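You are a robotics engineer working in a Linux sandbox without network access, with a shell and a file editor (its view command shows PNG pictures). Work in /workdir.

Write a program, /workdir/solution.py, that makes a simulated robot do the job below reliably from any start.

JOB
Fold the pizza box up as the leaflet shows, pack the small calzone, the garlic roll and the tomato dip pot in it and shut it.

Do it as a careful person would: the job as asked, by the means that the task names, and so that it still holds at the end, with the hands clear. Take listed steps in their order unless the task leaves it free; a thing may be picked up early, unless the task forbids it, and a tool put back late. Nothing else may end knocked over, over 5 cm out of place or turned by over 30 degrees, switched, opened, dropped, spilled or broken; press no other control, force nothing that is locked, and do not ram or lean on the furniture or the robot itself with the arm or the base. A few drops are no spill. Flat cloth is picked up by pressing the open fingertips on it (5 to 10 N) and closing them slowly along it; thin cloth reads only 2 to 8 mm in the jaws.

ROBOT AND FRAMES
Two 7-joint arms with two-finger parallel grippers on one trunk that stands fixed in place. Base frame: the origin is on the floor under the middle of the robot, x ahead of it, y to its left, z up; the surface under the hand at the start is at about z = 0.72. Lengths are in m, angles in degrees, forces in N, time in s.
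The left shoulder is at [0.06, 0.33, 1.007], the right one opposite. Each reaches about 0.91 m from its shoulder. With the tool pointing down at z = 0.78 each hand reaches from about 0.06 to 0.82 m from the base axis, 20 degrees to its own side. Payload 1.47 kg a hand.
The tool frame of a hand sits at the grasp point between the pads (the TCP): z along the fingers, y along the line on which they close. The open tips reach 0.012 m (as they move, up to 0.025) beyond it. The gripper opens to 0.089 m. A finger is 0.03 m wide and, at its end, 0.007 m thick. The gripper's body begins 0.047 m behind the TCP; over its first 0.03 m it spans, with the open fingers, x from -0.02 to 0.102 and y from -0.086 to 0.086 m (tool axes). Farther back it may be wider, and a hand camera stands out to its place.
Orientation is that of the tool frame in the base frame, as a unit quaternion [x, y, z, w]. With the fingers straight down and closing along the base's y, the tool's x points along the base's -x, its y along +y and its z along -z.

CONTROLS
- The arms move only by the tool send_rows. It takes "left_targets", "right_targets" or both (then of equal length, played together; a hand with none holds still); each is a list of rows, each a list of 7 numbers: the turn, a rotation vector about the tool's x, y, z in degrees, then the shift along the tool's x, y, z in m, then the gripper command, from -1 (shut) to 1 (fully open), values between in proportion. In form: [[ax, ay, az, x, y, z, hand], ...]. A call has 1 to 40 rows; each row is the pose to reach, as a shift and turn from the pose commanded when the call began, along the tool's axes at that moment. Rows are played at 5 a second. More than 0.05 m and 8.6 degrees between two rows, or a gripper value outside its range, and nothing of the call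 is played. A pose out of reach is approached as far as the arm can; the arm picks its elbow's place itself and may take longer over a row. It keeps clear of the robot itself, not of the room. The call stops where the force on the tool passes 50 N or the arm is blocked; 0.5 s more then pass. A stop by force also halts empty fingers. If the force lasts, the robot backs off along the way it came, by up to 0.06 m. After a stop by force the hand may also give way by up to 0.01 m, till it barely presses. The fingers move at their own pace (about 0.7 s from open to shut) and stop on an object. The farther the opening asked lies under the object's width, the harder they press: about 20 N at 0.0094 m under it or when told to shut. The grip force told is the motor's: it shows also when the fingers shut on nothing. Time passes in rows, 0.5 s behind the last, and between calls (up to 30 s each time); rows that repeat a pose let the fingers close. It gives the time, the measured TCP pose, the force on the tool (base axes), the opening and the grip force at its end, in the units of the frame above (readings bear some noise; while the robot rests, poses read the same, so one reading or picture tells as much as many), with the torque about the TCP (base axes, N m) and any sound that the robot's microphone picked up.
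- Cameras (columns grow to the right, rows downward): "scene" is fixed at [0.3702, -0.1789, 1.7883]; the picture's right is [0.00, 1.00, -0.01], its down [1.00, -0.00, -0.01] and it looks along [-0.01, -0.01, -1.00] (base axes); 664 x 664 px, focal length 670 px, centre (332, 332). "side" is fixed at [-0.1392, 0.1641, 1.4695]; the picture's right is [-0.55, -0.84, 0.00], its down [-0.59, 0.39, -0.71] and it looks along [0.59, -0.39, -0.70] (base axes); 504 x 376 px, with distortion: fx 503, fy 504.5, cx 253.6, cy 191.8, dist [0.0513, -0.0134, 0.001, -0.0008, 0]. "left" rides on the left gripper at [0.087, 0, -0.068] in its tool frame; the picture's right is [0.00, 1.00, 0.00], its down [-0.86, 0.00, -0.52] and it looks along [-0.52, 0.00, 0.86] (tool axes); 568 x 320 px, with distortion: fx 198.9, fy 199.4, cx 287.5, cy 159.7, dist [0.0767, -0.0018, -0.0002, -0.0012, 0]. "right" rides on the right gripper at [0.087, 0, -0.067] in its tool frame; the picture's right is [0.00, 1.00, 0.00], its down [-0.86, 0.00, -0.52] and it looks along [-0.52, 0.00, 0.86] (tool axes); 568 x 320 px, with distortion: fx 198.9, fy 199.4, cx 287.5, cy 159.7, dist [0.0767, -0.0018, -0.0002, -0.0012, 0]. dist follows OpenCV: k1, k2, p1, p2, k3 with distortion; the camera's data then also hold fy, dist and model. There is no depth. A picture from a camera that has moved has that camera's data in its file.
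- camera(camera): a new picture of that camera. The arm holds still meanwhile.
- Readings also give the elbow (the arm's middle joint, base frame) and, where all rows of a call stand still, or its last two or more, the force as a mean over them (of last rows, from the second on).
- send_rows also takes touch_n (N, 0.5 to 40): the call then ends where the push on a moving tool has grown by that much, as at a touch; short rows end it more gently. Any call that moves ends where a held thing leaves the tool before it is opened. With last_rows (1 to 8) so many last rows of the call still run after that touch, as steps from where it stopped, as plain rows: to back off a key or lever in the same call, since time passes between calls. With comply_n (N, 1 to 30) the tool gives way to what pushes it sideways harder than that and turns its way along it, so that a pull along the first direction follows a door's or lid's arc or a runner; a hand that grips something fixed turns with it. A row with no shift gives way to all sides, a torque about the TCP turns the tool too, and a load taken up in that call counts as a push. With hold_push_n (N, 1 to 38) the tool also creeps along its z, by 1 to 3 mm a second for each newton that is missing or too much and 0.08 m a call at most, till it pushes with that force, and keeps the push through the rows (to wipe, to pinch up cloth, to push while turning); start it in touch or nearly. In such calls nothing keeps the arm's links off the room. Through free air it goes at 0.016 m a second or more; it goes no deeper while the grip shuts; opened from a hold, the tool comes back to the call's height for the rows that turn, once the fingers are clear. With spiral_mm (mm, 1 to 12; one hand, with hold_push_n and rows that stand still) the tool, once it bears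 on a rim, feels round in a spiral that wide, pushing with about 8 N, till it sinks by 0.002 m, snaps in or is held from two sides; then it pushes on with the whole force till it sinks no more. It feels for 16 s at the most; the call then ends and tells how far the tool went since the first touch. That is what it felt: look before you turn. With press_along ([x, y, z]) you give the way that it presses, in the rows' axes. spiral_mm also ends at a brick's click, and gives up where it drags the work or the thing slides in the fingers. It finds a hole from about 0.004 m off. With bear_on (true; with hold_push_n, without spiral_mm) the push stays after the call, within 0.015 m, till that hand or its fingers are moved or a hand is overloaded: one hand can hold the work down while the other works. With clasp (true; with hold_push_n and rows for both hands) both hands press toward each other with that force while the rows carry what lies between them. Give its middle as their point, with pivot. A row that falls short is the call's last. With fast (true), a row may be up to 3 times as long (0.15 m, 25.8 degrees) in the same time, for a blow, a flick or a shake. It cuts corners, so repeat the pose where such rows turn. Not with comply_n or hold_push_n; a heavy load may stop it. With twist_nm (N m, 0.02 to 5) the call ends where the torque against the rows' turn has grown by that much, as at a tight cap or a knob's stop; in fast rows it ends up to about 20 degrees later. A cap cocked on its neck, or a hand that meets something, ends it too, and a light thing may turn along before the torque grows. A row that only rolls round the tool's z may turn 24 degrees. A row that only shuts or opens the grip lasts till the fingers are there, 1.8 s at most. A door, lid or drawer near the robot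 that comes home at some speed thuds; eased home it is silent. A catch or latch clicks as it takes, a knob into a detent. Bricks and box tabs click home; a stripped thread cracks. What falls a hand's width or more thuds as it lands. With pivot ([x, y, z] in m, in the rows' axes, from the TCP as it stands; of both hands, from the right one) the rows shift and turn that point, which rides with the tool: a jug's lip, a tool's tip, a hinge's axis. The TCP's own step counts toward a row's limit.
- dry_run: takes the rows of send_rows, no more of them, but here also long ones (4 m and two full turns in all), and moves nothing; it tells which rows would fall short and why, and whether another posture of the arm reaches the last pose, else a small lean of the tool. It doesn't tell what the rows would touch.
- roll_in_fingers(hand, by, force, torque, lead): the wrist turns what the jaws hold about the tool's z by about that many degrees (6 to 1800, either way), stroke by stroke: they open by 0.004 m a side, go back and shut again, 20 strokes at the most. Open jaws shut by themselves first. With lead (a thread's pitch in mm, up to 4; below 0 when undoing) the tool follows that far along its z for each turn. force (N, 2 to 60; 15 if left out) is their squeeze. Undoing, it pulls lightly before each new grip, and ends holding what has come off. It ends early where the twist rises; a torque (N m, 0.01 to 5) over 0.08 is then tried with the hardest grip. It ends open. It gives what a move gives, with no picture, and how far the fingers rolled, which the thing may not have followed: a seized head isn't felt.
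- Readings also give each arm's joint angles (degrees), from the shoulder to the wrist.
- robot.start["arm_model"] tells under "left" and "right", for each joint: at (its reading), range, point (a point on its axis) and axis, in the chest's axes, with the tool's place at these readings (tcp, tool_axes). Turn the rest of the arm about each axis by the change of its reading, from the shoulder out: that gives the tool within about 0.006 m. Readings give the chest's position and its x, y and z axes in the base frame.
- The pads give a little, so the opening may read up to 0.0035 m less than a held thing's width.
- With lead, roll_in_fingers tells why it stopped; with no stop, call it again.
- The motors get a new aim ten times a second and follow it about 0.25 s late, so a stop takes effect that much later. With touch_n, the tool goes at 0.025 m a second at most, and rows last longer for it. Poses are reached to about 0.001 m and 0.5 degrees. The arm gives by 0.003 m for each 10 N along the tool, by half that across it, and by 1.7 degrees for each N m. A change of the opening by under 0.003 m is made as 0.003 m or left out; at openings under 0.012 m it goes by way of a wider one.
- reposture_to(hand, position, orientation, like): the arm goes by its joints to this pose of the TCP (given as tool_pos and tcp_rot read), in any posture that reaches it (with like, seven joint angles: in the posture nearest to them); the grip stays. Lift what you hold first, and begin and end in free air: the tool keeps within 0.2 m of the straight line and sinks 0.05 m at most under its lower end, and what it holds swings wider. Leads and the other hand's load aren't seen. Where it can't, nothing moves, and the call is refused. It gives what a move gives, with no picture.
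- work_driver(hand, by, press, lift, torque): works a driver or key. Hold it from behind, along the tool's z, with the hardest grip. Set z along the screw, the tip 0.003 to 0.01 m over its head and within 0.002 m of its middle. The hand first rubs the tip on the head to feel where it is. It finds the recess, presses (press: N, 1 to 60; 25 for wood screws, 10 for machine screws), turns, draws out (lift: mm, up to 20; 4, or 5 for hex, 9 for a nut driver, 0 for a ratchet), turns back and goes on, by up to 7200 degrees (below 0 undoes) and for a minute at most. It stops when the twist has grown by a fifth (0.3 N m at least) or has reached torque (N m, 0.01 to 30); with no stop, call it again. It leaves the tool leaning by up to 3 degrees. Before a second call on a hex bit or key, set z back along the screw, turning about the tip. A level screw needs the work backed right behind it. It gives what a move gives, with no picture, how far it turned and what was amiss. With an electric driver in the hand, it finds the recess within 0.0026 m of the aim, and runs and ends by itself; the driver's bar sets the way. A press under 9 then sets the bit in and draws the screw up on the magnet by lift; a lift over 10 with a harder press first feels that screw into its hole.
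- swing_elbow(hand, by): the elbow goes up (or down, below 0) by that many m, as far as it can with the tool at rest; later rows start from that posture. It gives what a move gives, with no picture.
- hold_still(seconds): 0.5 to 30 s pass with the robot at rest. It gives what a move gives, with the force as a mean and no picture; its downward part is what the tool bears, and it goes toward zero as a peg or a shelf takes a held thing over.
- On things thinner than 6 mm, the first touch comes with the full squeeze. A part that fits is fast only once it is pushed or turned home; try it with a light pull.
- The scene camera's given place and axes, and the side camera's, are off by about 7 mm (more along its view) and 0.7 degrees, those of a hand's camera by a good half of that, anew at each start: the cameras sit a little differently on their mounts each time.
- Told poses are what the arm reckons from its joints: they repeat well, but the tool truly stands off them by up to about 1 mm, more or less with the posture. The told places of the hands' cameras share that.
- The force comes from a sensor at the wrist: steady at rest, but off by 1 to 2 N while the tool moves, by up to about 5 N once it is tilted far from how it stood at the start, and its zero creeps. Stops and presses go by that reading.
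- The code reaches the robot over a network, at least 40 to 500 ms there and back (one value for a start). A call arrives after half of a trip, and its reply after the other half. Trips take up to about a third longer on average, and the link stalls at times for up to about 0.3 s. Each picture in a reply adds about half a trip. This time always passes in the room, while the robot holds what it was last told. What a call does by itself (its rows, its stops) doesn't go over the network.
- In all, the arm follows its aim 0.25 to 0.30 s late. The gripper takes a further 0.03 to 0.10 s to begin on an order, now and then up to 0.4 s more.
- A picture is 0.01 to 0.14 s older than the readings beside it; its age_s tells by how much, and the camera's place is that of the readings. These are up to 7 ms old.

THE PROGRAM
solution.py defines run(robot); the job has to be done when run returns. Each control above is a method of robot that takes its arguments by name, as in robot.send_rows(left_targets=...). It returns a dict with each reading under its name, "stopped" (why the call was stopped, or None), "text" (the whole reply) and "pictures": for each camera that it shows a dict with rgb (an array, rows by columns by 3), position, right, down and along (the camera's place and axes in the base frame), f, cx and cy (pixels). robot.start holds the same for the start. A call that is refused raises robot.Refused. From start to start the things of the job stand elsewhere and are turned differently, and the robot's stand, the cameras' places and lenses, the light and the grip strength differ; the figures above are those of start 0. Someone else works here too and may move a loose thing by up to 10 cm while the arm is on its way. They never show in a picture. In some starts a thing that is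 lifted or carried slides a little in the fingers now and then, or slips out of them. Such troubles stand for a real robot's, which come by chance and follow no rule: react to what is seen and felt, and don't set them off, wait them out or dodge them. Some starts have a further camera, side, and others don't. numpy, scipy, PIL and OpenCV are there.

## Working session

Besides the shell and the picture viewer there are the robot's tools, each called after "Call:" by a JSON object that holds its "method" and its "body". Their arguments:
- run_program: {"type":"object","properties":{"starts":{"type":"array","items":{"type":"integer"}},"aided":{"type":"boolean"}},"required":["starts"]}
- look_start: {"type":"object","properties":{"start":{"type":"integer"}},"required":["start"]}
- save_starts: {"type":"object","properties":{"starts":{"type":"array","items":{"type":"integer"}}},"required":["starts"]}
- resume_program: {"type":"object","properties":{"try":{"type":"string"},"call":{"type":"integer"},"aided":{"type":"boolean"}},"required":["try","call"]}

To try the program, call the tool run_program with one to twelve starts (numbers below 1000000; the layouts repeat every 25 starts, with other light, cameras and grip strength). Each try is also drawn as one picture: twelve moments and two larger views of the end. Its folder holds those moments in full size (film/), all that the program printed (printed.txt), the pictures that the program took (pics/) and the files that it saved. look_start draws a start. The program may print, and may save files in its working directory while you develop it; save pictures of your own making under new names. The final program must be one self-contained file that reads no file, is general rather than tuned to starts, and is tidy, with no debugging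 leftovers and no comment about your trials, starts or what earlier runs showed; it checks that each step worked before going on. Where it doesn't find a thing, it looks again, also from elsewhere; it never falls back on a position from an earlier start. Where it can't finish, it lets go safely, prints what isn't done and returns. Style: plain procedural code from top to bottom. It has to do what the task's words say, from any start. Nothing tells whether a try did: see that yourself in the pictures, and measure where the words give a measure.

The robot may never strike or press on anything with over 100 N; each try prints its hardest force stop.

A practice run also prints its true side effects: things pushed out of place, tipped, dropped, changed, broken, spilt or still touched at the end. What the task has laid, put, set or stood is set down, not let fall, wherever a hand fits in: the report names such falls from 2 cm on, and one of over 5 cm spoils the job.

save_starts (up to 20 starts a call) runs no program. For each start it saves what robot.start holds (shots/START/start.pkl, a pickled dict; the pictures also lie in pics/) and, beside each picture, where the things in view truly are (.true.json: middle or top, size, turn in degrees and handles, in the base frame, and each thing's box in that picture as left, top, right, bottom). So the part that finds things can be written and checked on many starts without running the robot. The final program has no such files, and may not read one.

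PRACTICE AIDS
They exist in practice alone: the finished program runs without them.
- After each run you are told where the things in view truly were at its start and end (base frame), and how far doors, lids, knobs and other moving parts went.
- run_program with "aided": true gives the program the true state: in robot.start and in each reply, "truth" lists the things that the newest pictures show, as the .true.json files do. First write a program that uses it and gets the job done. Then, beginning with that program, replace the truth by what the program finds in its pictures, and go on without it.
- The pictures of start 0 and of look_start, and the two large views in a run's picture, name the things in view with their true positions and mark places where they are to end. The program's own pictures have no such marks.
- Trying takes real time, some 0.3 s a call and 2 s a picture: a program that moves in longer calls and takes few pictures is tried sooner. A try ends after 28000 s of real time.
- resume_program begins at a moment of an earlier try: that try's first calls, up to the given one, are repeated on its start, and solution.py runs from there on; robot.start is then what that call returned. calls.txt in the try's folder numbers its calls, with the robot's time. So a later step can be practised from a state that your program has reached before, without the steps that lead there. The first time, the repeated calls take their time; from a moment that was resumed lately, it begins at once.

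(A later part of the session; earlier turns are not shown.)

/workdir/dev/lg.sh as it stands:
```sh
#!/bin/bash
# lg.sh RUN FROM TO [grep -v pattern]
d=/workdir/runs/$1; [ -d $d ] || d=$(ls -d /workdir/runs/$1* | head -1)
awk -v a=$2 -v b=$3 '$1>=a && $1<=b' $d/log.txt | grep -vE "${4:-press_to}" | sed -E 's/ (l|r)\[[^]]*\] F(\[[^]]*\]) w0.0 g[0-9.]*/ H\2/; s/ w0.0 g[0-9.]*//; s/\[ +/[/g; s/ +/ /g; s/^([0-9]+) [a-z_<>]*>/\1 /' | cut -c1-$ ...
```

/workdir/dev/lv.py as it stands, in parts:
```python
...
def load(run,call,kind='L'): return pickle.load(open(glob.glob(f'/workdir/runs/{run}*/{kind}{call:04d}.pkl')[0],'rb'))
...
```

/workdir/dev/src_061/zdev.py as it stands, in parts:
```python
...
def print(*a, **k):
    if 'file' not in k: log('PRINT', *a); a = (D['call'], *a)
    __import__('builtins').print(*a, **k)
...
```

Call:
{"method": "run_program", "body": {"starts": [1,2,3,5,9,11,13,14], "aided": true}}

```text
start 1: the program ran to its end; ended at 1339 s after 851 calls; force stops 0; side effects: none; picture: runs/062_start1/film.png
truly, at the start (base frame, m): pizza box middle [0.381, -0.164, 0.721], turned -145.0 degrees; small calzone middle [0.366, 0.174, 0.748], turned 90.0 degrees; pizza box inside top [0.382, -0.165, 0.723], turned -145.0 degrees; garlic roll middle [0.486, 0.175, 0.748], turned -90.0 degrees; tomato dip pot middle [0.568, 0.175, 0.748], turned 90.0 degrees; serving board middle [0.451, 0.175, 0.726], turned 90.0 degrees; folded red t-shirt middle [0.379, 0.442, 0.751], turned -89.0 degrees; folded red t-shirt middle [0.388, 0.447, 0.73], turned -91.0 degrees; pizza box left front ear middle [0.409, 0.017, 0.721], turned to -0.0 degrees (shut 90.0, open 0.0); pizza box back wall middle [0.455, -0.271, 0.721], turned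 to -0.0 degrees (shut 90.0, open 0.0); pizza box left side middle [0.484, -0.092, 0.721], turned to 0.0 degrees (shut 90.0, open 0.0); pizza box left back ear middle [0.558, -0.2, 0.721], turned to 0.0 degrees (shut 90.0, open 0.0); pizza box right side middle [0.277, -0.235, 0.721], turned to 0.0 degrees (shut 90.0, open 0.0); pizza box front wall middle [0.306, -0.056, 0.721], turned to -0.0 degrees (shut 90.0, open 0.0); pizza box right back ear middle [0.351, -0.342, 0.721], turned to 0.0 degrees (shut 90.0, open 0.0); pizza box wall top middle [0.291, -0.033, 0.721], turned to 0.0 degrees (shut 90.0, open 0.0)
truly, at the end (base frame, m): pizza box middle [0.437, -0.039, 0.721], turned -180.0 degrees; small calzone middle [0.434, -0.082, 0.739], turned 90.0 degrees; pizza box inside top [0.437, -0.04, 0.723], turned -180.0 degrees; garlic roll middle [0.397, -0.001, 0.739], turned -45.0 degrees; tomato dip pot middle [0.475, -0.001, 0.739], turned 46.0 degrees; pizza box wall top middle [0.437, 0.065, 0.77], turned to 87.5 degrees (shut 90.0, open 0.0); serving board middle [0.451, 0.175, 0.726], turned 90.0 degrees; pizza box front wall middle [0.437, 0.068, 0.746], turned to 89.4 degrees (shut 90.0, open 0.0); pizza box left front ear middle [0.509, 0.065, 0.746], turned to 89.6 degrees (shut 90.0, open 0.0); pizza box inner wall middle [0.437, 0.061, 0.746], turned to 91.6 degrees (shut 90.0, open 0.0); pizza box lid flap middle [0.437, 0.057, 0.747], turned to 86.4 degrees (shut 90.0, open 0.0); pizza box right front ear middle [0.364, 0.065, 0.746], turned to 89.6 degrees (shut 90.0, open 0.0); pizza box lid middle [0.437, -0.046, 0.768], turned to 93.2 degrees (shut 90.0, open 0.0); pizza box left lid wing middle [0.532, -0.042, 0.749], turned to 95.8 degrees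 (shut 90.0, open 0.0); pizza box left side middle [0.538, -0.038, 0.746], turned to 89.9 degrees (shut 90.0, open 0.0); pizza box right lid wing middle [0.343, -0.043, 0.749], turned to 98.3 degrees (shut 90.0, open 0.0)
truly, parts that move: pizza box left front ear turns from 90 (shut) to 0 (open) degrees: -0 at the start, -70.7 to 149 on the way, 89.6 at the end; pizza box back wall turns from 90 (shut) to 0 (open) degrees: -0 at the start, -0.1 to 90.5 on the way, 87.4 at the end; pizza box left side turns from 90 (shut) to 0 (open) degrees: 0 at the start, 0 to 158.4 on the way, 89.9 at the end; pizza box left back ear turns from 90 (shut) to 0 (open) degrees: 0 at the start, -70.7 to 151.4 on the way, 89.4 at the end; pizza box right side turns from 90 (shut) to 0 (open) degrees: 0 at the start, 0 to 159.6 on the way, 89.9 at the end; pizza box front wall turns from 90 (shut) to 0 (open) degrees: -0 at the start, -0 to 90.6 on the way, 89.4 at the end; pizza box right back ear turns from 90 (shut) to 0 (open) degrees: 0 at the start, -74.6 to 149.7 on the way, 89.4 at the end; pizza box wall top turns from 90 (shut) to 0 (open) degrees: 0 at the start, 0 to 97.9 on the way, 87.5 at the end
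779 Starting the step again: the dip pot has moved
851 The box is folded, packed and shut.

start 2: the program ran to its end; ended at 1327 s after 794 calls; force stops 0; side effects: none; picture: runs/062_start2/film.png
truly, at the start (base frame, m): pizza box middle [0.329, -0.142, 0.721], turned 176.0 degrees; small calzone middle [0.5, 0.206, 0.748], turned -73.0 degrees; pizza box inside top [0.329, -0.144, 0.723], turned 176.0 degrees; garlic roll middle [0.385, 0.171, 0.748], turned 107.0 degrees; tomato dip pot middle [0.307, 0.147, 0.748], turned -73.0 degrees; pizza box left side middle [0.454, -0.151, 0.721], turned to 0.0 degrees (shut 90.0, open 0.0); pizza box left back ear middle [0.445, -0.281, 0.721], turned to 0.0 degrees (shut 90.0, open 0.0); serving board middle [0.419, 0.181, 0.726], turned -73.0 degrees; pizza box left front ear middle [0.464, -0.019, 0.721], turned to -0.0 degrees (shut 90.0, open 0.0); pizza box back wall middle [0.32, -0.273, 0.721], turned to -0.0 degrees (shut 90.0, open 0.0); pizza box left lid wing middle [0.427, -0.409, 0.721], turned to 0.0 degrees (shut 90.0, open 0.0); pizza box inner wall middle [0.342, 0.043, 0.721], turned to 0.0 degrees (shut 90.0, open 0.0); pizza box front wall middle [0.338, -0.012, 0.721], turned to -0.0 degrees (shut 90.0, open 0.0); pizza box wall top middle [0.34, 0.016, 0.721], turned to 0.0 degrees (shut 90.0, open 0.0); pizza box lid middle [0.311, -0.398, 0.721], turned to 0.0 degrees (shut 90.0, open 0.0); folded red t-shirt middle [0.379, 0.442, 0.751], turned -89.0 degrees
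truly, at the end (base frame, m): pizza box middle [0.436, -0.032, 0.721], turned 180.0 degrees; small calzone middle [0.433, -0.076, 0.739], turned -90.0 degrees; pizza box inside top [0.436, -0.034, 0.723], turned 180.0 degrees; garlic roll middle [0.474, 0.008, 0.739], turned 62.0 degrees; tomato dip pot middle [0.395, 0.005, 0.739], turned -8.0 degrees; pizza box wall top middle [0.436, 0.071, 0.77], turned to 87.1 degrees (shut 90.0, open 0.0); serving board middle [0.419, 0.181, 0.726], turned -73.0 degrees; pizza box front wall middle [0.436, 0.075, 0.746], turned to 89.4 degrees (shut 90.0, open 0.0); pizza box left front ear middle [0.509, 0.071, 0.746], turned to 89.6 degrees (shut 90.0, open 0.0); pizza box inner wall middle [0.436, 0.068, 0.746], turned to 92.1 degrees (shut 90.0, open 0.0); pizza box lid flap middle [0.436, 0.063, 0.749], turned to 86.8 degrees (shut 90.0, open 0.0); pizza box right front ear middle [0.364, 0.071, 0.746], turned to 89.6 degrees (shut 90.0, open 0.0); pizza box lid middle [0.436, -0.039, 0.769], turned to 92.9 degrees (shut 90.0, open 0.0); pizza box left lid wing middle [0.531, -0.036, 0.75], turned to 95.5 degrees (shut 90.0, open 0.0); pizza box left side middle [0.538, -0.032, 0.746], turned to 89.9 degrees (shut 90.0, open 0.0); pizza box right lid wing middle [0.341, -0.036, 0.75], turned to 96.3 degrees (shut 90.0, open 0.0)
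truly, parts that move: pizza box left side turns from 90 (shut) to 0 (open) degrees: 0 at the start, 0 to 157.9 on the way, 89.9 at the end; pizza box left back ear turns from 90 (shut) to 0 (open) degrees: 0 at the start, -69.1 to 152.5 on the way, 89.4 at the end; pizza box left front ear turns from 90 (shut) to 0 (open) degrees: -0 at the start, -69.2 to 150.3 on the way, 89.6 at the end; pizza box back wall turns from 90 (shut) to 0 (open) degrees: -0 at the start, -0.2 to 90.5 on the way, 87.4 at the end; pizza box left lid wing turns from 90 (shut) to 0 (open) degrees: 0 at the start, 0 to 160.9 on the way, 95.5 at the end; pizza box inner wall turns from 90 (shut) to 0 (open) degrees: 0 at the start, 0 to 109.5 on the way, 92.1 at the end; pizza box front wall turns from 90 (shut) to 0 (open) degrees: -0 at the start, -0 to 90.6 on the way, 89.4 at the end; pizza box wall top turns from 90 (shut) to 0 (open) degrees: 0 at the start, 0 to 97.9 on the way, 87.1 at the end
794 The box is folded, packed and shut.

start 3: the program ran to its end; ended at 1322 s after 734 calls; force stops 0; side effects: none; picture: runs/062_start3/film.png
truly, at the start (base frame, m): pizza box middle [0.468, -0.197, 0.721], turned 173.0 degrees; small calzone middle [0.567, 0.119, 0.748], turned -108.0 degrees; pizza box inside top [0.468, -0.198, 0.723], turned 173.0 degrees; garlic roll middle [0.453, 0.155, 0.748], turned 72.0 degrees; tomato dip pot middle [0.375, 0.18, 0.748], turned -108.0 degrees; serving board middle [0.486, 0.145, 0.726], turned -108.0 degrees; pizza box left side middle [0.593, -0.212, 0.721], turned to 0.0 degrees (shut 90.0, open 0.0); pizza box back wall middle [0.453, -0.327, 0.721], turned to 0.0 degrees (shut 90.0, open 0.0); pizza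 box right side middle [0.344, -0.182, 0.721], turned to 0.0 degrees (shut 90.0, open 0.0); pizza box left back ear middle [0.577, -0.341, 0.721], turned to 0.0 degrees (shut 90.0, open 0.0); pizza box front wall middle [0.484, -0.067, 0.721], turned to -0.0 degrees (shut 90.0, open 0.0); pizza box wall top middle [0.487, -0.04, 0.721], turned to -0.0 degrees (shut 90.0, open 0.0); pizza box right back ear middle [0.328, -0.311, 0.721], turned to 0.0 degrees (shut 90.0, open 0.0); pizza box inner wall middle [0.491, -0.013, 0.721], turned to 0.0 degrees (shut 90.0, open 0.0); pizza box left front ear middle [0.609, -0.08, 0.721], turned to -0.0 degrees (shut 90.0, open 0.0); pizza box right front ear middle [0.36, -0.05, 0.721], turned to -0.0 degrees (shut 90.0, open 0.0)
truly, at the end (base frame, m): pizza box middle [0.436, -0.064, 0.721], turned -180.0 degrees; small calzone middle [0.433, -0.109, 0.739], turned -91.0 degrees; pizza box inside top [0.436, -0.065, 0.723], turned -180.0 degrees; garlic roll middle [0.476, -0.027, 0.739], turned 27.0 degrees; tomato dip pot middle [0.397, -0.027, 0.739], turned -63.0 degrees; pizza box wall top middle [0.436, 0.04, 0.77], turned to 87.3 degrees (shut 90.0, open 0.0); serving board middle [0.486, 0.145, 0.726], turned -108.0 degrees; pizza box front wall middle [0.436, 0.043, 0.746], turned to 89.4 degrees (shut 90.0, open 0.0); pizza box left front ear middle [0.508, 0.04, 0.746], turned to 89.6 degrees (shut 90.0, open 0.0); pizza box inner wall middle [0.436, 0.036, 0.746], turned to 91.9 degrees (shut 90.0, open 0.0); pizza box lid flap middle [0.436, 0.031, 0.746], turned to 86.0 degrees (shut 90.0, open 0.0); pizza box right front ear middle [0.364, 0.04, 0.746], turned to 89.6 degrees (shut 90.0, open 0.0); pizza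 box lid middle [0.436, -0.071, 0.767], turned to 93.7 degrees (shut 90.0, open 0.0); pizza box left lid wing middle [0.531, -0.068, 0.749], turned to 95.4 degrees (shut 90.0, open 0.0); pizza box left side middle [0.538, -0.064, 0.746], turned to 89.9 degrees (shut 90.0, open 0.0); pizza box right lid wing middle [0.342, -0.068, 0.749], turned to 97.9 degrees (shut 90.0, open 0.0)
truly, parts that move: pizza box left side turns from 90 (shut) to 0 (open) degrees: 0 at the start, 0 to 157.9 on the way, 89.9 at the end; pizza box back wall turns from 90 (shut) to 0 (open) degrees: 0 at the start, -0.1 to 90.5 on the way, 87.5 at the end; pizza box right side turns from 90 (shut) to 0 (open) degrees: 0 at the start, 0 to 158.8 on the way, 90 at the end; pizza box left back ear turns from 90 (shut) to 0 (open) degrees: 0 at the start, -69.1 to 151.5 on the way, 89.4 at the end; pizza box front wall turns from 90 (shut) to 0 (open) degrees: -0 at the start, -0 to 90.6 on the way, 89.4 at the end; pizza box wall top turns from 90 (shut) to 0 (open) degrees: -0 at the start, -0 to 97.9 on the way, 87.3 at the end; pizza box right back ear turns from 90 (shut) to 0 (open) degrees: 0 at the start, -72.2 to 148.8 on the way, 89.4 at the end; pizza box inner wall turns from 90 (shut) to 0 (open) degrees: 0 at the start, 0 to 109.1 on the way, 91.9 at the end
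734 The box is folded, packed and shut.

start 5: the program ran to its end; ended at 1723 s after 872 calls; force stops 0; side effects: none; picture: runs/062_start5/film.png
truly, at the start (base frame, m): pizza box middle [0.377, -0.135, 0.721], turned -162.0 degrees; small calzone middle [0.433, 0.199, 0.748], turned -107.0 degrees; pizza box inside top [0.377, -0.137, 0.723], turned -162.0 degrees; garlic roll middle [0.318, 0.233, 0.748], turned 73.0 degrees; tomato dip pot middle [0.24, 0.257, 0.748], turned -107.0 degrees; pizza box left side middle [0.496, -0.095, 0.721], turned to 0.0 degrees (shut 90.0, open 0.0); box leaflet middle [0.696, -0.1, 0.853], turned -83.0 degrees; pizza box left front ear middle [0.454, 0.03, 0.721], turned to -0.0 degrees (shut 90.0, open 0.0); folded red t-shirt middle [0.38, 0.492, 0.751], turned -89.0 degrees; pizza box front wall middle [0.335, -0.011, 0.721], turned to -0.0 degrees (shut 90.0, open 0.0); pizza box left back ear middle [0.537, -0.219, 0.721], turned to 0.0 degrees (shut 90.0, open 0.0); pizza box back wall middle [0.418, -0.259, 0.721], turned to 0.0 degrees (shut 90.0, open 0.0); serving board middle [0.352, 0.223, 0.726], turned -107.0 degrees; pizza box wall top middle [0.327, 0.015, 0.721], turned to -0.0 degrees (shut 90.0, open 0.0); folded red t-shirt middle [0.388, 0.497, 0.73], turned -91.0 degrees; pizza box inner wall middle [0.318, 0.041, 0.721], turned to 0.0 degrees (shut 90.0, open 0.0)
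truly, at the end (base frame, m): pizza box middle [0.424, 0.011, 0.721], turned -175.0 degrees; small calzone middle [0.426, -0.033, 0.739], turned -86.0 degrees; pizza box inside top [0.424, 0.009, 0.723], turned -175.0 degrees; garlic roll middle [0.46, 0.052, 0.739], turned 61.0 degrees; tomato dip pot middle [0.383, 0.046, 0.739], turned -57.0 degrees; pizza box wall top middle [0.415, 0.114, 0.77], turned to 87.7 degrees (shut 90.0, open 0.0); pizza box left front ear middle [0.487, 0.12, 0.746], turned to 89.6 degrees (shut 90.0, open 0.0); pizza box front wall middle [0.415, 0.118, 0.746], turned to 89.4 degrees (shut 90.0, open 0.0); pizza box inner wall middle [0.416, 0.11, 0.746], turned to 91.4 degrees (shut 90.0, open 0.0); pizza box lid flap middle [0.416, 0.106, 0.745], turned to 85.8 degrees (shut 90.0, open 0.0); serving board middle [0.352, 0.223, 0.726], turned -107.0 degrees; pizza box right front ear middle [0.343, 0.108, 0.746], turned to 89.6 degrees (shut 90.0, open 0.0); pizza box lid middle [0.424, 0.004, 0.767], turned to 93.9 degrees (shut 90.0, open 0.0); pizza box left side middle [0.525, 0.019, 0.746], turned to 89.9 degrees (shut 90.0, open 0.0); pizza box left lid wing middle [0.519, 0.014, 0.748], turned to 95.2 degrees (shut 90.0, open 0.0); pizza box right lid wing middle [0.33, -0.001, 0.748], turned to 99.4 degrees (shut 90.0, open 0.0)
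truly, parts that move: pizza box left side turns from 90 (shut) to 0 (open) degrees: 0 at the start, 0 to 158 on the way, 89.9 at the end; pizza box left front ear turns from 90 (shut) to 0 (open) degrees: -0 at the start, -69.7 to 151.3 on the way, 89.6 at the end; pizza box front wall turns from 90 (shut) to 0 (open) degrees: -0 at the start, -0 to 90.6 on the way, 89.4 at the end; pizza box left back ear turns from 90 (shut) to 0 (open) degrees: 0 at the start, -69.7 to 151.4 on the way, 89.4 at the end; pizza box back wall turns from 90 (shut) to 0 (open) degrees: 0 at the start, -0.1 to 90.5 on the way, 87.5 at the end; pizza box wall top turns from 90 (shut) to 0 (open) degrees: -0 at the start, -0 to 97.9 on the way, 87.7 at the end; pizza box inner wall turns from 90 (shut) to 0 (open) degrees: 0 at the start, 0 to 108.9 on the way, 91.4 at the end; pizza box right side turns from 90 (shut) to 0 (open) degrees: 0 at the start, 0 to 158.8 on the way, 89.9 at the end
757 Starting the step again: a move was cut short: stopped in row 24 (left hand): the held thing left the tool; the commanded pose is now the measured one
872 The box is folded, packed and shut.

start 9: the program ran to its end; ended at 1283 s after 817 calls; force stops 0; side effects: none; picture: runs/062_start9/film.png
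truly, at the start (base frame, m): pizza box middle [0.331, -0.115, 0.721], turned -178.0 degrees; small calzone middle [0.464, 0.233, 0.748], turned -77.0 degrees; pizza box inside top [0.331, -0.117, 0.723], turned -178.0 degrees; garlic roll middle [0.347, 0.206, 0.748], turned 103.0 degrees; tomato dip pot middle [0.267, 0.187, 0.748], turned -77.0 degrees; pizza box left side middle [0.457, -0.11, 0.721], turned to 0.0 degrees (shut 90.0, open 0.0); pizza box left back ear middle [0.461, -0.24, 0.721], turned to 0.0 degrees (shut 90.0, open 0.0); pizza box back wall middle [0.336, -0.246, 0.721], turned to -0.0 degrees (shut 90.0, open 0.0); pizza box left front ear middle [0.452, 0.022, 0.721], turned to -0.0 degrees (shut 90.0, open 0.0); pizza box front wall middle [0.326, 0.016, 0.721], turned to -0.0 degrees (shut 90.0, open 0.0); box leaflet middle [0.728, -0.174, 0.853], turned -106.0 degrees; serving board middle [0.381, 0.214, 0.726], turned -77.0 degrees; pizza box wall top middle [0.325, 0.043, 0.721], turned to 0.0 degrees (shut 90.0, open 0.0); pizza box left lid wing middle [0.457, -0.37, 0.721], turned to 0.0 degrees (shut 90.0, open 0.0); folded red t-shirt middle [0.379, 0.492, 0.751], turned -89.0 degrees; pizza box right side middle [0.205, -0.119, 0.721], turned to 0.0 degrees (shut 90.0, open 0.0)
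truly, at the end (base frame, m): pizza box middle [0.435, 0.003, 0.721], turned -180.0 degrees; small calzone middle [0.435, -0.045, 0.739], turned -90.0 degrees; pizza box inside top [0.435, 0.001, 0.723], turned -180.0 degrees; garlic roll middle [0.474, 0.039, 0.739], turned 57.0 degrees; tomato dip pot middle [0.397, 0.036, 0.739], turned -33.0 degrees; pizza box wall top middle [0.435, 0.106, 0.77], turned to 86.6 degrees (shut 90.0, open 0.0); pizza box left front ear middle [0.507, 0.106, 0.746], turned to 89.6 degrees (shut 90.0, open 0.0); pizza box front wall middle [0.435, 0.11, 0.746], turned to 89.4 degrees (shut 90.0, open 0.0); pizza box lid flap middle [0.435, 0.098, 0.75], turned to 87.1 degrees (shut 90.0, open 0.0); pizza box inner wall middle [0.435, 0.103, 0.746], turned to 92.5 degrees (shut 90.0, open 0.0); serving board middle [0.381, 0.214, 0.726], turned -77.0 degrees; pizza box right front ear middle [0.363, 0.106, 0.746], turned to 89.6 degrees (shut 90.0, open 0.0); pizza box lid middle [0.435, -0.004, 0.77], turned to 92.5 degrees (shut 90.0, open 0.0); pizza box left lid wing middle [0.53, -0.001, 0.751], turned to 95.4 degrees (shut 90.0, open 0.0); pizza box left side middle [0.537, 0.003, 0.746], turned to 89.9 degrees (shut 90.0, open 0.0); pizza box right lid wing middle [0.34, -0.001, 0.751], turned to 96.9 degrees (shut 90.0, open 0.0)
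truly, parts that move: pizza box left side turns from 90 (shut) to 0 (open) degrees: 0 at the start, 0 to 158.1 on the way, 89.9 at the end; pizza box left back ear turns from 90 (shut) to 0 (open) degrees: 0 at the start, -69.8 to 149.3 on the way, 89.4 at the end; pizza box back wall turns from 90 (shut) to 0 (open) degrees: -0 at the start, -0.1 to 90.5 on the way, 87.4 at the end; pizza box left front ear turns from 90 (shut) to 0 (open) degrees: -0 at the start, -69.9 to 152.9 on the way, 89.6 at the end; pizza box front wall turns from 90 (shut) to 0 (open) degrees: -0 at the start, -0 to 90.6 on the way, 89.4 at the end; pizza box wall top turns from 90 (shut) to 0 (open) degrees: 0 at the start, 0 to 98 on the way, 86.6 at the end; pizza box left lid wing turns from 90 (shut) to 0 (open) degrees: 0 at the start, 0 to 160.9 on the way, 95.4 at the end; pizza box right side turns from 90 (shut) to 0 (open) degrees: 0 at the start, 0 to 158.6 on the way, 89.9 at the end
817 The box is folded, packed and shut.

start 11: the program ran to its end; ended at 1495 s after 788 calls; force stops 0; side effects: garlic roll broken; garlic roll was let fall 5 cm into its place; picture: runs/062_start11/film.png
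truly, at the start (base frame, m): pizza box middle [0.407, -0.069, 0.721], turned -169.0 degrees; small calzone middle [0.385, 0.292, 0.748], turned 78.0 degrees; pizza box inside top [0.407, -0.07, 0.723], turned -169.0 degrees; garlic roll middle [0.502, 0.266, 0.748], turned -102.0 degrees; tomato dip pot middle [0.582, 0.248, 0.748], turned 78.0 degrees; serving board middle [0.468, 0.273, 0.726], turned 78.0 degrees; pizza box right side middle [0.284, -0.093, 0.721], turned to 0.0 degrees (shut 90.0, open 0.0); pizza box front wall middle [0.381, 0.06, 0.721], turned to -0.0 degrees (shut 90.0, open 0.0); folded red t-shirt middle [0.379, 0.542, 0.751], turned -89.0 degrees; pizza box left side middle [0.53, -0.044, 0.721], turned to 0.0 degrees (shut 90.0, open 0.0); pizza box wall top middle [0.376, 0.086, 0.721], turned to 0.0 degrees (shut 90.0, open 0.0); pizza box back wall middle [0.433, -0.197, 0.721], turned to -0.0 degrees (shut 90.0, open 0.0); pizza box right front ear middle [0.258, 0.037, 0.721], turned to -0.0 degrees (shut 90.0, open 0.0); folded red t-shirt middle [0.388, 0.547, 0.73], turned -91.0 degrees; pizza box inner wall middle [0.371, 0.113, 0.721], turned to 0.0 degrees (shut 90.0, open 0.0); pizza box right back ear middle [0.309, -0.221, 0.721], turned to 0.0 degrees (shut 90.0, open 0.0)
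truly, at the end (base frame, m): pizza box middle [0.444, 0.064, 0.721], turned -180.0 degrees; small calzone middle [0.444, 0.021, 0.739], turned 89.0 degrees; pizza box inside top [0.444, 0.062, 0.723], turned -180.0 degrees; garlic roll middle [0.405, 0.102, 0.739], turned 31.0 degrees; tomato dip pot middle [0.483, 0.103, 0.739], turned 33.0 degrees; pizza box wall top middle [0.443, 0.167, 0.77], turned to 87.6 degrees (shut 90.0, open 0.0); serving board middle [0.468, 0.273, 0.726], turned 78.0 degrees; pizza box front wall middle [0.443, 0.171, 0.746], turned to 89.4 degrees (shut 90.0, open 0.0); pizza box left front ear middle [0.516, 0.167, 0.746], turned to 89.6 degrees (shut 90.0, open 0.0); pizza box inner wall middle [0.443, 0.163, 0.746], turned to 91.5 degrees (shut 90.0, open 0.0); pizza box lid flap middle [0.443, 0.159, 0.748], turned to 86.6 degrees (shut 90.0, open 0.0); pizza box right front ear middle [0.371, 0.167, 0.746], turned to 89.6 degrees (shut 90.0, open 0.0); pizza box lid middle [0.444, 0.057, 0.769], turned to 93.1 degrees (shut 90.0, open 0.0); pizza box left lid wing middle [0.539, 0.06, 0.75], turned to 94.4 degrees (shut 90.0, open 0.0); pizza box left side middle [0.545, 0.064, 0.746], turned to 89.8 degrees (shut 90.0, open 0.0); pizza box right lid wing middle [0.348, 0.059, 0.75], turned to 93.0 degrees (shut 90.0, open 0.0)
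truly, parts that move: pizza box right side turns from 90 (shut) to 0 (open) degrees: 0 at the start, 0 to 158.5 on the way, 89.9 at the end; pizza box front wall turns from 90 (shut) to 0 (open) degrees: -0 at the start, -0 to 90.6 on the way, 89.4 at the end; pizza box left side turns from 90 (shut) to 0 (open) degrees: 0 at the start, 0 to 157.6 on the way, 89.8 at the end; pizza box wall top turns from 90 (shut) to 0 (open) degrees: 0 at the start, 0 to 97.9 on the way, 87.6 at the end; pizza box back wall turns from 90 (shut) to 0 (open) degrees: -0 at the start, -0.2 to 90.5 on the way, 87.4 at the end; pizza box right front ear turns from 90 (shut) to 0 (open) degrees: -0 at the start, -71.3 to 150 on the way, 89.6 at the end; pizza box inner wall turns from 90 (shut) to 0 (open) degrees: 0 at the start, 0 to 109.4 on the way, 91.5 at the end; pizza box right back ear turns from 90 (shut) to 0 (open) degrees: 0 at the start, -71.3 to 150.6 on the way, 89.4 at the end
681 Starting the step again: the garlic roll has slipped out
788 The box is folded, packed and shut.

start 13: the program ran to its end; ended at 1514 s after 874 calls; force stops 0; side effects: none; picture: runs/062_start13/film.png
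truly, at the start (base frame, m): pizza box middle [0.508, -0.178, 0.721], turned -169.0 degrees; small calzone middle [0.432, 0.173, 0.748], turned 62.0 degrees; pizza box inside top [0.508, -0.18, 0.723], turned -169.0 degrees; garlic roll middle [0.538, 0.116, 0.748], turned -118.0 degrees; tomato dip pot middle [0.61, 0.078, 0.748], turned 62.0 degrees; pizza box back wall middle [0.533, -0.306, 0.721], turned to -0.0 degrees (shut 90.0, open 0.0); serving board middle [0.507, 0.133, 0.726], turned 62.0 degrees; pizza box left back ear middle [0.656, -0.282, 0.721], turned to 0.0 degrees (shut 90.0, open 0.0); pizza box lid middle [0.557, -0.43, 0.721], turned to 0.0 degrees (shut 90.0, open 0.0); pizza box left lid wing middle [0.671, -0.411, 0.721], turned to 0.0 degrees (shut 90.0, open 0.0); box leaflet middle [0.844, -0.313, 0.853], turned -71.0 degrees; pizza box left side middle [0.631, -0.154, 0.721], turned to 0.0 degrees (shut 90.0, open 0.0); pizza box inner wall middle [0.473, 0.004, 0.721], turned to 0.0 degrees (shut 90.0, open 0.0); pizza box right back ear middle [0.409, -0.33, 0.721], turned to 0.0 degrees (shut 90.0, open 0.0); folded red t-shirt middle [0.479, 0.392, 0.751], turned -89.0 degrees; pizza box wall top middle [0.478, -0.023, 0.721], turned to 0.0 degrees (shut 90.0, open 0.0)
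truly, at the end (base frame, m): pizza box middle [0.438, -0.094, 0.721], turned 180.0 degrees; small calzone middle [0.435, -0.139, 0.739], turned 89.0 degrees; pizza box inside top [0.438, -0.096, 0.723], turned 180.0 degrees; garlic roll middle [0.4, -0.055, 0.739], turned -73.0 degrees; tomato dip pot middle [0.476, -0.055, 0.739], turned 17.0 degrees; pizza box wall top middle [0.438, 0.009, 0.77], turned to 87.5 degrees (shut 90.0, open 0.0); serving board middle [0.507, 0.133, 0.726], turned 62.0 degrees; pizza box front wall middle [0.438, 0.013, 0.746], turned to 89.4 degrees (shut 90.0, open 0.0); pizza box left front ear middle [0.51, 0.009, 0.746], turned to 89.6 degrees (shut 90.0, open 0.0); pizza box lid flap middle [0.438, 0.001, 0.75], turned to 87.0 degrees (shut 90.0, open 0.0); pizza box inner wall middle [0.438, 0.005, 0.746], turned to 91.6 degrees (shut 90.0, open 0.0); pizza box right front ear middle [0.366, 0.009, 0.746], turned to 89.6 degrees (shut 90.0, open 0.0); pizza box lid middle [0.438, -0.101, 0.769], turned to 92.6 degrees (shut 90.0, open 0.0); pizza box left lid wing middle [0.533, -0.098, 0.751], turned to 95.3 degrees (shut 90.0, open 0.0); pizza box left side middle [0.539, -0.095, 0.746], turned to 89.8 degrees (shut 90.0, open 0.0); pizza box right lid wing middle [0.343, -0.098, 0.751], turned to 97.8 degrees (shut 90.0, open 0.0)
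truly, parts that move: pizza box back wall turns from 90 (shut) to 0 (open) degrees: -0 at the start, -0.1 to 90.5 on the way, 87.4 at the end; pizza box left back ear turns from 90 (shut) to 0 (open) degrees: 0 at the start, -70 to 150.5 on the way, 89.4 at the end; pizza box lid turns from 90 (shut) to 0 (open) degrees: 0 at the start, -0.5 to 92.6 on the way, 92.6 at the end; pizza box left lid wing turns from 90 (shut) to 0 (open) degrees: 0 at the start, 0 to 160.5 on the way, 95.3 at the end; pizza box left side turns from 90 (shut) to 0 (open) degrees: 0 at the start, 0 to 158.2 on the way, 89.8 at the end; pizza box inner wall turns from 90 (shut) to 0 (open) degrees: 0 at the start, 0 to 109.4 on the way, 91.6 at the end; pizza box right back ear turns from 90 (shut) to 0 (open) degrees: 0 at the start, -72.4 to 150.1 on the way, 89.4 at the end; pizza box wall top turns from 90 (shut) to 0 (open) degrees: 0 at the start, 0 to 97.9 on the way, 87.5 at the end
874 The box is folded, packed and shut.

start 14: the program ran to its end; ended at 1229 s after 727 calls; force stops 0; side effects: none; picture: runs/062_start14/film.png
truly, at the start (base frame, m): pizza box middle [0.354, -0.168, 0.721], turned 171.0 degrees; small calzone middle [0.494, 0.208, 0.748], turned -77.0 degrees; pizza box inside top [0.354, -0.17, 0.723], turned 171.0 degrees; garlic roll middle [0.377, 0.183, 0.748], turned 103.0 degrees; tomato dip pot middle [0.297, 0.165, 0.748], turned -77.0 degrees; pizza box left side middle [0.478, -0.187, 0.721], turned to 0.0 degrees (shut 90.0, open 0.0); pizza box left back ear middle [0.458, -0.316, 0.721], turned to 0.0 degrees (shut 90.0, open 0.0); box leaflet middle [0.785, -0.254, 0.853], turned -88.0 degrees; serving board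 middle [0.411, 0.19, 0.726], turned -77.0 degrees; pizza box left front ear middle [0.498, -0.056, 0.721], turned to -0.0 degrees (shut 90.0, open 0.0); pizza box back wall middle [0.334, -0.297, 0.721], turned to -0.0 degrees (shut 90.0, open 0.0); pizza box left lid wing middle [0.429, -0.442, 0.721], turned to 0.0 degrees (shut 90.0, open 0.0); pizza box inner wall middle [0.382, 0.015, 0.721], turned to 0.0 degrees (shut 90.0, open 0.0); folded red t-shirt middle [0.379, 0.442, 0.751], turned -89.0 degrees; pizza box wall top middle [0.378, -0.012, 0.721], turned to 0.0 degrees (shut 90.0, open 0.0); pizza box front wall middle [0.374, -0.039, 0.721], turned to -0.0 degrees (shut 90.0, open 0.0)
truly, at the end (base frame, m): pizza box middle [0.438, -0.033, 0.721], turned -180.0 degrees; small calzone middle [0.434, -0.078, 0.739], turned -90.0 degrees; pizza box inside top [0.438, -0.035, 0.723], turned -180.0 degrees; garlic roll middle [0.477, 0.006, 0.739], turned 58.0 degrees; tomato dip pot middle [0.398, 0.004, 0.739], turned -32.0 degrees; pizza box wall top middle [0.437, 0.071, 0.77], turned to 87.7 degrees (shut 90.0, open 0.0); serving board middle [0.412, 0.19, 0.726], turned -77.0 degrees; pizza box front wall middle [0.437, 0.074, 0.746], turned to 89.4 degrees (shut 90.0, open 0.0); pizza box left front ear middle [0.509, 0.071, 0.746], turned to 89.6 degrees (shut 90.0, open 0.0); pizza box inner wall middle [0.437, 0.067, 0.746], turned to 91.5 degrees (shut 90.0, open 0.0); pizza box lid flap middle [0.437, 0.062, 0.747], turned to 86.4 degrees (shut 90.0, open 0.0); pizza box right front ear middle [0.365, 0.07, 0.746], turned to 89.6 degrees (shut 90.0, open 0.0); pizza box lid middle [0.438, -0.04, 0.768], turned to 93.2 degrees (shut 90.0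, open 0.0); pizza box left lid wing middle [0.533, -0.036, 0.749], turned to 95.3 degrees (shut 90.0, open 0.0); pizza box left side middle [0.539, -0.032, 0.746], turned to 89.9 degrees (shut 90.0, open 0.0); pizza box right lid wing middle [0.343, -0.038, 0.749], turned to 97.2 degrees (shut 90.0, open 0.0)
truly, parts that move: pizza box left side turns from 90 (shut) to 0 (open) degrees: 0 at the start, 0 to 157.9 on the way, 89.9 at the end; pizza box left back ear turns from 90 (shut) to 0 (open) degrees: 0 at the start, -69.3 to 152.5 on the way, 89.4 at the end; pizza box left front ear turns from 90 (shut) to 0 (open) degrees: -0 at the start, -69.3 to 149.9 on the way, 89.6 at the end; pizza box back wall turns from 90 (shut) to 0 (open) degrees: -0 at the start, -0.1 to 90.5 on the way, 87.4 at the end; pizza box left lid wing turns from 90 (shut) to 0 (open) degrees: 0 at the start, 0 to 160.4 on the way, 95.3 at the end; pizza box inner wall turns from 90 (shut) to 0 (open) degrees: 0 at the start, 0 to 109.3 on the way, 91.5 at the end; pizza box wall top turns from 90 (shut) to 0 (open) degrees: 0 at the start, 0 to 98 on the way, 87.7 at the end; pizza box front wall turns from 90 (shut) to 0 (open) degrees: -0 at the start, -0 to 90.6 on the way, 89.4 at the end
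727 The box is folded, packed and shut.
```

```bash
cd /workdir; W=170 dev/lg.sh 062_start11 655 712 "press_to|elbow_up|rise|out of reach" | cut -c1-170; cat dev/held.py; python3 dev/held.py '062_start11'
```

```text
656 LOCATE [0.443 0.061 -0.002] [0.87] err[0.2 -0.5 -0.2] back:39/35 lid:0/5 nW:96/93 0.4s
657 travel l*[25.2 203.1 268.3] F[-0.4 0.5 -0.1] w88.8 j[6 -12 3 124 0 68 8] 
658 SPOT garlic roll 0.89 [0.503 0.267 0. ] 0.012 err[1. 1.] z0.028 yaw-102.0 tilt0
659 travel l*[25.5 205.1 157.6] F[-0.2 0.5 0. ] w88.8 j[6 -5 3 136 0 49 8] 
660 SPOT garlic roll 0.89 [0.503 0.265 0. ] 0.012 err[1. -1.] z0.028 yaw-102.0 tilt0
660 SPOT garlic roll 0.89 [0.503 0.265 0. ] 0.012 err[1. -1.] z0.028 yaw-102.0 tilt0
663 LOCATE [0.444 0.061 -0.038] [0.88] err[0.4 -1. -0.2] back:40/35 lid:0/5 0.5s
664 travel l*[59.1 203.9 80. ] F[-0.4 0.3 0.3] w88.8 j[6 10 3 133 -1 37 9] 
665 SPOT garlic roll 0.89 [0.503 0.265 0. ] 0.012 err[1. -1.] z0.028 yaw-102.0 tilt0
666 grip_food l*[58.7 203.6 14.9] F[-0.3 0.4 -0.2] w88.8 
667 feel_support l*[58.5 203.7 14.6] F[-0.2 0.6 -0.3] w60.8 
668 feel_support l*[58.5 203.7 14.6] F[-0.3 0.5 -0.2] w60.8 
669 feel_support l*[58.5 203.8 13.5] F[-0.1 0.7 0. ] w60.8 
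670 feel_support l*[58.5 203.7 13.6] F[-0.1 0.6 0. ] w60.8 
671 feel_support l*[58.4 203.9 12.4] F[0.1 0.4 -0.1] w60.8 
672 feel_support l*[58.4 203.7 11.6] F[-0.1 0.8 0. ] w60.8 
673 feel_support l*[58.4 203.7 11.6] F[-0.2 0.7 0. ] w60.8 
674 feel_support l*[58.5 203.7 11.5] F[-0.5 0.6 2.4] w60.8 
675 grip_food l*[57.9 203.9 12. ] F[-0.3 0.7 0.9] w45.6 g7.0 
675 ! stopped in row 12 (left hand): the held thing left the tool; the commanded pose is now the measured one
676 grip_food l*[59.1 203.6 11.6] F[0.2 0.2 0.6] w44.8 g1.4 
676 ! stopped in row 2 (left hand): the held thing left the tool; the commanded pose is now the measured one
677 grip_food l*[59.1 203.6 11.7] F[-0. 0.2 0.5] w45.2 g1.8 
680 LOCATE [0.444 0.06 -0.036] [0.85] err[0.4 -1.6 -0.2] back:40/35 lid:0/5 nbe:91/88 0.4s
681 carry_to l*[-39. 39.4 60. ] F[-0.1 0.6 -0.1] w44.8 g1.1 
681 PRINT Starting the step again: the garlic roll has slipped out
682 release_food l*[-38.6 39.3 104.2] F[-0.4 0.5 0. ] w66.4 
684 travel l*[24.3 204.8 267.8] F[-0.5 0.5 0.1] w88.4 j[17 -12 -7 124 -2 68 10] 
685 SPOT garlic roll 0.82 [0.409 0.105 0. ] 0.012 err[4. 5.] z0.019 yaw-54.0 tilt0
686 travel l*[-70.2 44. 157.3] F[-0.3 0.4 0. ] w88.4 j[27 -10 9 141 2 49 34] 
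687 SPOT garlic roll 0.81 [0.407 0.099 0. ] 0.012 err[2. -1.] z0.019 yaw-54.0 tilt0
687 SPOT garlic roll 0.86 [0.405 0.099 0. ] 0.003 err[-0. -1.] z0.019 yaw-54.0 tilt0
690 LOCATE [0.444 0.061 -0.032] [0.86] err[0.4 -0.7 -0.2] back:40/35 lid:0/5 nbe:91/88 0.4s
691 travel l*[-38.4 37.5 79.9] F[-0.3 0.8 0. ] w88.4 j[27 5 7 140 -1 35 -5] 
692 SPOT garlic roll 0.85 [0.405 0.099 0. ] 0.003 err[-0. -1.] z0.019 yaw-54.0 tilt0
693 grip_food l*[-38.6 37.4 6.1] F[-0.2 0.2 -0.1] w88.4 
694 feel_support l*[-39. 37.3 5.7] F[-0.4 0.5 0.1] w61.6 
695 feel_support l*[-39. 37.3 5.7] F[-0.2 0.5 0.1] w61.6 
696 feel_support l*[-39. 37.2 4.6] F[-0.2 0.3 -0.1] w61.6 
697 feel_support l*[-39. 37.2 4.8] F[-0.3 0.5 0.1] w61.6 
698 feel_support l*[-39.1 37.5 3.7] F[-0. 0.1 0.3] w61.6 
699 feel_support l*[-39.1 37.5 3.7] F[-0.1 0.1 0.2] w61.6 
700 feel_support l*[-39. 37.5 2.6] F[-0.2 0.5 0.2] w61.6 
701 feel_support l*[-39.1 37.5 2.6] F[-0.3 0.5 0.4] w61.6 
702 feel_support l*[-39. 37.6 2.5] F[-0.6 0.6 2.7] w61.6 g0.6 
703 grip_food l*[-38.9 37.6 3.8] F[-1.2 1.2 3.1] w45.2 g4.0 
706 LOCATE [0.444 0.061 -0.029] [0.85] err[0.5 -0.8 -0.2] back:40/35 lid:0/5 nbe:91/88 0.4s
707 carry_to l*[-38.9 38.8 60.5] F[-0.1 0.4 0.1] w45.2 g4.1 
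708 lower_food l*[-39.2 38.9 3.7] F[-0.4 -0.1 -0.1] w45.2 g3.9 
709 release_food l*[-39.4 39. 47.4] F[-0.1 0.5 0.3] w66.4 
711 travel l*[-73.3 38.6 268. ] F[0.2 0.3 0.2] w88.4 j[39 -17 -2 129 -1 68 38] 
712 SPOT garlic roll 0.83 [0.407 0.1 0. ] 0.012 err[2. -0.] z0.019 yaw31.0 tilt0
exec(open('/workdir/dev/lv.py').read())
for d in sorted(glob.glob('/workdir/runs/'+sys.argv[1])):
    for f in sorted(glob.glob(d+'/L*.pkl')):
        r=pickle.load(open(f,'rb'))
        if not r['after'].get('carrying'): continue
        rep=r['shots'][0]['reply']; p=np.array(rep['left_tool_pos']); q=Rot.from_quat(rep['left_tcp_rot']); tip=p+q.apply([0,0,tip_length(rep['left_width'])])
        n=min(('small calzone','garlic roll','tomato dip pot'),key=lambda n:np.linalg.norm(np.array(r['T'][n]['centre'])-tip)); t=r['T'][n]
        print(d[-11:],f[-8:-4],n[-7:],'seen' if n in r['seen'] else 'STALE',(q.inv().apply(np.array(t['centre'])-tip)*1000).round(),'tilt',t['tilt'],'yaw',round(wrap(t['yaw']-heading_of(q.apply([1,0,0])))),'w',round(rep['left_width']*1000,1),'g',rep['left_finger_force'],'Fz',rep['left_ft_force'][2])
062_start11 0644 calzone seen [ -1.  -1. -16.] tilt 0 yaw 89 w 50.8 g 9.4 Fz -0.1
062_start11 0680 ic roll seen [  0.  -1. -16.] tilt 0 yaw -102 w 45.2 g 1.8 Fz 0.5
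062_start11 0706 ic roll seen [ -1.  -1. -15.] tilt 0 yaw -14 w 45.2 g 4.0 Fz 3.1
062_start11 0739 dip pot seen [ -1.  -1. -16.] tilt 0 yaw 78 w 52.0 g 17.5 Fz 0.3
```

```bash
cd /workdir; python3 dev/held.py '062*' | cut -c1-110; python3 - <<'E'
import json,glob
for s in range(25):
    f=glob.glob(f'/workdir/shots/{s}/pics/*scene*.true.json') or glob.glob(f'/workdir/shots/{s}/**/*scene*.true.json',recursive=True)
    d=json.load(open(f[0])); d=d if isinstance(d,list) else d.get('things',d)
    print(s,[(x['name'][-5:],x.get('size')) for x in d if x['name'] in('small calzone','garlic roll','tomato dip pot')])
E
```

```text
/062_start1 0727 calzone seen [ -2.   1. -15.] tilt 0 yaw 90 w 50.7 g 6.8 Fz 0.7
/062_start1 0759 ic roll seen [ -1.  -0. -14.] tilt 0 yaw -90 w 45.6 g 4.3 Fz 3.9
/062_start1 0803 dip pot seen [ -0.  -0. -16.] tilt 0 yaw 91 w 52.5 g 18.2 Fz 0.9
062_start11 0644 calzone seen [ -1.  -1. -16.] tilt 0 yaw 89 w 50.8 g 9.4 Fz -0.1
062_start11 0680 ic roll seen [  0.  -1. -16.] tilt 0 yaw -102 w 45.2 g 1.8 Fz 0.5
062_start11 0706 ic roll seen [ -1.  -1. -15.] tilt 0 yaw -14 w 45.2 g 4.0 Fz 3.1
062_start11 0739 dip pot seen [ -1.  -1. -16.] tilt 0 yaw 78 w 52.0 g 17.5 Fz 0.3
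062_start13 0728 calzone seen [ -2.  -0. -15.] tilt 0 yaw 89 w 51.3 g 8.0 Fz 0.7
062_start13 0794 ic roll seen [  1.   0. -16.] tilt 0 yaw -118 w 44.8 g 1.9 Fz -0.3
062_start13 0826 dip pot seen [ -1.  -1. -16.] tilt 0 yaw 62 w 52.1 g 3.6 Fz 0.9
062_start14 0612 calzone seen [ -4.   0. -16.] tilt 0 yaw -91 w 51.2 g 8.7 Fz 0.6
062_start14 0646 ic roll seen [ -2.   0. -16.] tilt 0 yaw 103 w 44.7 g 2.4 Fz -0.1
062_start14 0679 dip pot seen [ -1.   0. -16.] tilt 0 yaw -78 w 52.1 g 18.0 Fz 0.0
/062_start2 0677 calzone seen [ -2.   0. -15.] tilt 0 yaw -91 w 51.6 g 7.1 Fz 2.9
/062_start2 0712 ic roll seen [ -1.  -0. -15.] tilt 0 yaw 107 w 45.9 g 3.6 Fz 3.2
/062_start2 0746 dip pot seen [ -1.  -0. -16.] tilt 0 yaw -53 w 52.4 g 5.5 Fz 0.9
/062_start3 0620 calzone seen [ -4.  -1. -15.] tilt 0 yaw -91 w 51.2 g 8.1 Fz 1.0
/062_start3 0652 ic roll seen [  1.  -0. -16.] tilt 0 yaw 72 w 45.3 g 2.1 Fz 0.0
/062_start3 0685 dip pot seen [ -0.   0. -16.] tilt 0 yaw -108 w 52.4 g 19.6 Fz 0.1
/062_start5 0723 calzone seen [ -2.  -0. -15.] tilt 0 yaw -91 w 51.2 g 8.5 Fz 1.5
/062_start5 0756 ic roll seen [ -2.  -0. -14.] tilt 0 yaw 73 w 45.9 g 4.5 Fz 5.4
/062_start5 0781 ic roll seen [ -0.  -0. -14.] tilt 0 yaw 102 w 45.5 g 3.6 Fz 3.6
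/062_start5 0814 dip pot seen [  0.   0. -15.] tilt 0 yaw -107 w 52.5 g 5.5 Fz 1.1
/062_start9 0704 calzone seen [ -2.   0. -15.] tilt 0 yaw -91 w 51.3 g 7.6 Fz 0.4
/062_start9 0736 ic roll seen [ -2.  -0. -15.] tilt 0 yaw 102 w 46.4 g 3.7 Fz 1.8
/062_start9 0768 dip pot seen [ -2.   0. -16.] tilt 0 yaw -77 w 52.1 g 16.8 Fz 0.2
0 [('lzone', [0.054, 0.116, 0.032]), (' roll', [0.054, 0.054, 0.033]), ('p pot', [0.053, 0.053, 0.032])]
1 [('lzone', [0.054, 0.116, 0.032]), (' roll', [0.054, 0.054, 0.033]), ('p pot', [0.053, 0.053, 0.032])]
2 [('lzone', [0.054, 0.116, 0.032]), (' roll', [0.054, 0.054, 0.033]), ('p pot', [0.053, 0.053, 0.032])]
3 [('lzone', [0.054, 0.116, 0.032]), (' roll', [0.054, 0.054, 0.033]), ('p pot', [0.053, 0.053, 0.032])]
4 [('lzone', [0.054, 0.116, 0.032]), (' roll', [0.054, 0.054, 0.033]), ('p pot', [0.053, 0.053, 0.032])]
5 [('lzone', [0.054, 0.116, 0.032]), (' roll', [0.054, 0.054, 0.033]), ('p pot', [0.053, 0.053, 0.032])]
6 [('lzone', [0.054, 0.116, 0.032]), (' roll', [0.054, 0.054, 0.033]), ('p pot', [0.053, 0.053, 0.032])]
7 [('lzone', [0.054, 0.116, 0.032]), (' roll', [0.054, 0.054, 0.033]), ('p pot', [0.053, 0.053, 0.032])]
8 [('lzone', [0.054, 0.116, 0.032]), (' roll', [0.054, 0.054, 0.033]), ('p pot', [0.053, 0.053, 0.032])]
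9 [('lzone', [0.054, 0.116, 0.032]), (' roll', [0.054, 0.054, 0.033]), ('p pot', [0.053, 0.053, 0.032])]
10 [('lzone', [0.054, 0.116, 0.032]), (' roll', [0.054, 0.054, 0.033]), ('p pot', [0.053, 0.053, 0.032])]
11 [('lzone', [0.054, 0.116, 0.032]), (' roll', [0.054, 0.054, 0.033]), ('p pot', [0.053, 0.053, 0.032])]
12 [('lzone', [0.054, 0.116, 0.032]), (' roll', [0.054, 0.054, 0.033]), ('p pot', [0.053, 0.053, 0.032])]
13 [('lzone', [0.054, 0.116, 0.032]), (' roll', [0.054, 0.054, 0.033]), ('p pot', [0.053, 0.053, 0.032])]
14 [('lzone', [0.054, 0.116, 0.032]), (' roll', [0.054, 0.054, 0.033]), ('p pot', [0.053, 0.053, 0.032])]
15 [('lzone', [0.054, 0.116, 0.032]), (' roll', [0.054, 0.054, 0.033]), ('p pot', [0.053, 0.053, 0.032])]
16 [('lzone', [0.054, 0.116, 0.032]), (' roll', [0.054, 0.054, 0.033]), ('p pot', [0.053, 0.053, 0.032])]
17 [('lzone', [0.054, 0.116, 0.032]), (' roll', [0.054, 0.054, 0.033]), ('p pot', [0.053, 0.053, 0.032])]
18 [('lzone', [0.054, 0.116, 0.032]), (' roll', [0.054, 0.054, 0.033]), ('p pot', [0.053, 0.053, 0.032])]
19 [('lzone', [0.054, 0.116, 0.032]), (' roll', [0.054, 0.054, 0.033]), ('p pot', [0.053, 0.053, 0.032])]
20 [('lzone', [0.054, 0.116, 0.032]), (' roll', [0.054, 0.054, 0.033]), ('p pot', [0.053, 0.053, 0.032])]
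21 [('lzone', [0.054, 0.116, 0.032]), (' roll', [0.054, 0.054, 0.033]), ('p pot', [0.053, 0.053, 0.032])]
22 [('lzone', [0.054, 0.116, 0.032]), (' roll', [0.054, 0.054, 0.033]), ('p pot', [0.053, 0.053, 0.032])]
23 [('lzone', [0.054, 0.116, 0.032]), (' roll', [0.054, 0.054, 0.033]), ('p pot', [0.053, 0.053, 0.032])]
24 [('lzone', [0.054, 0.116, 0.032]), (' roll', [0.054, 0.054, 0.033]), ('p pot', [0.053, 0.053, 0.032])]
```

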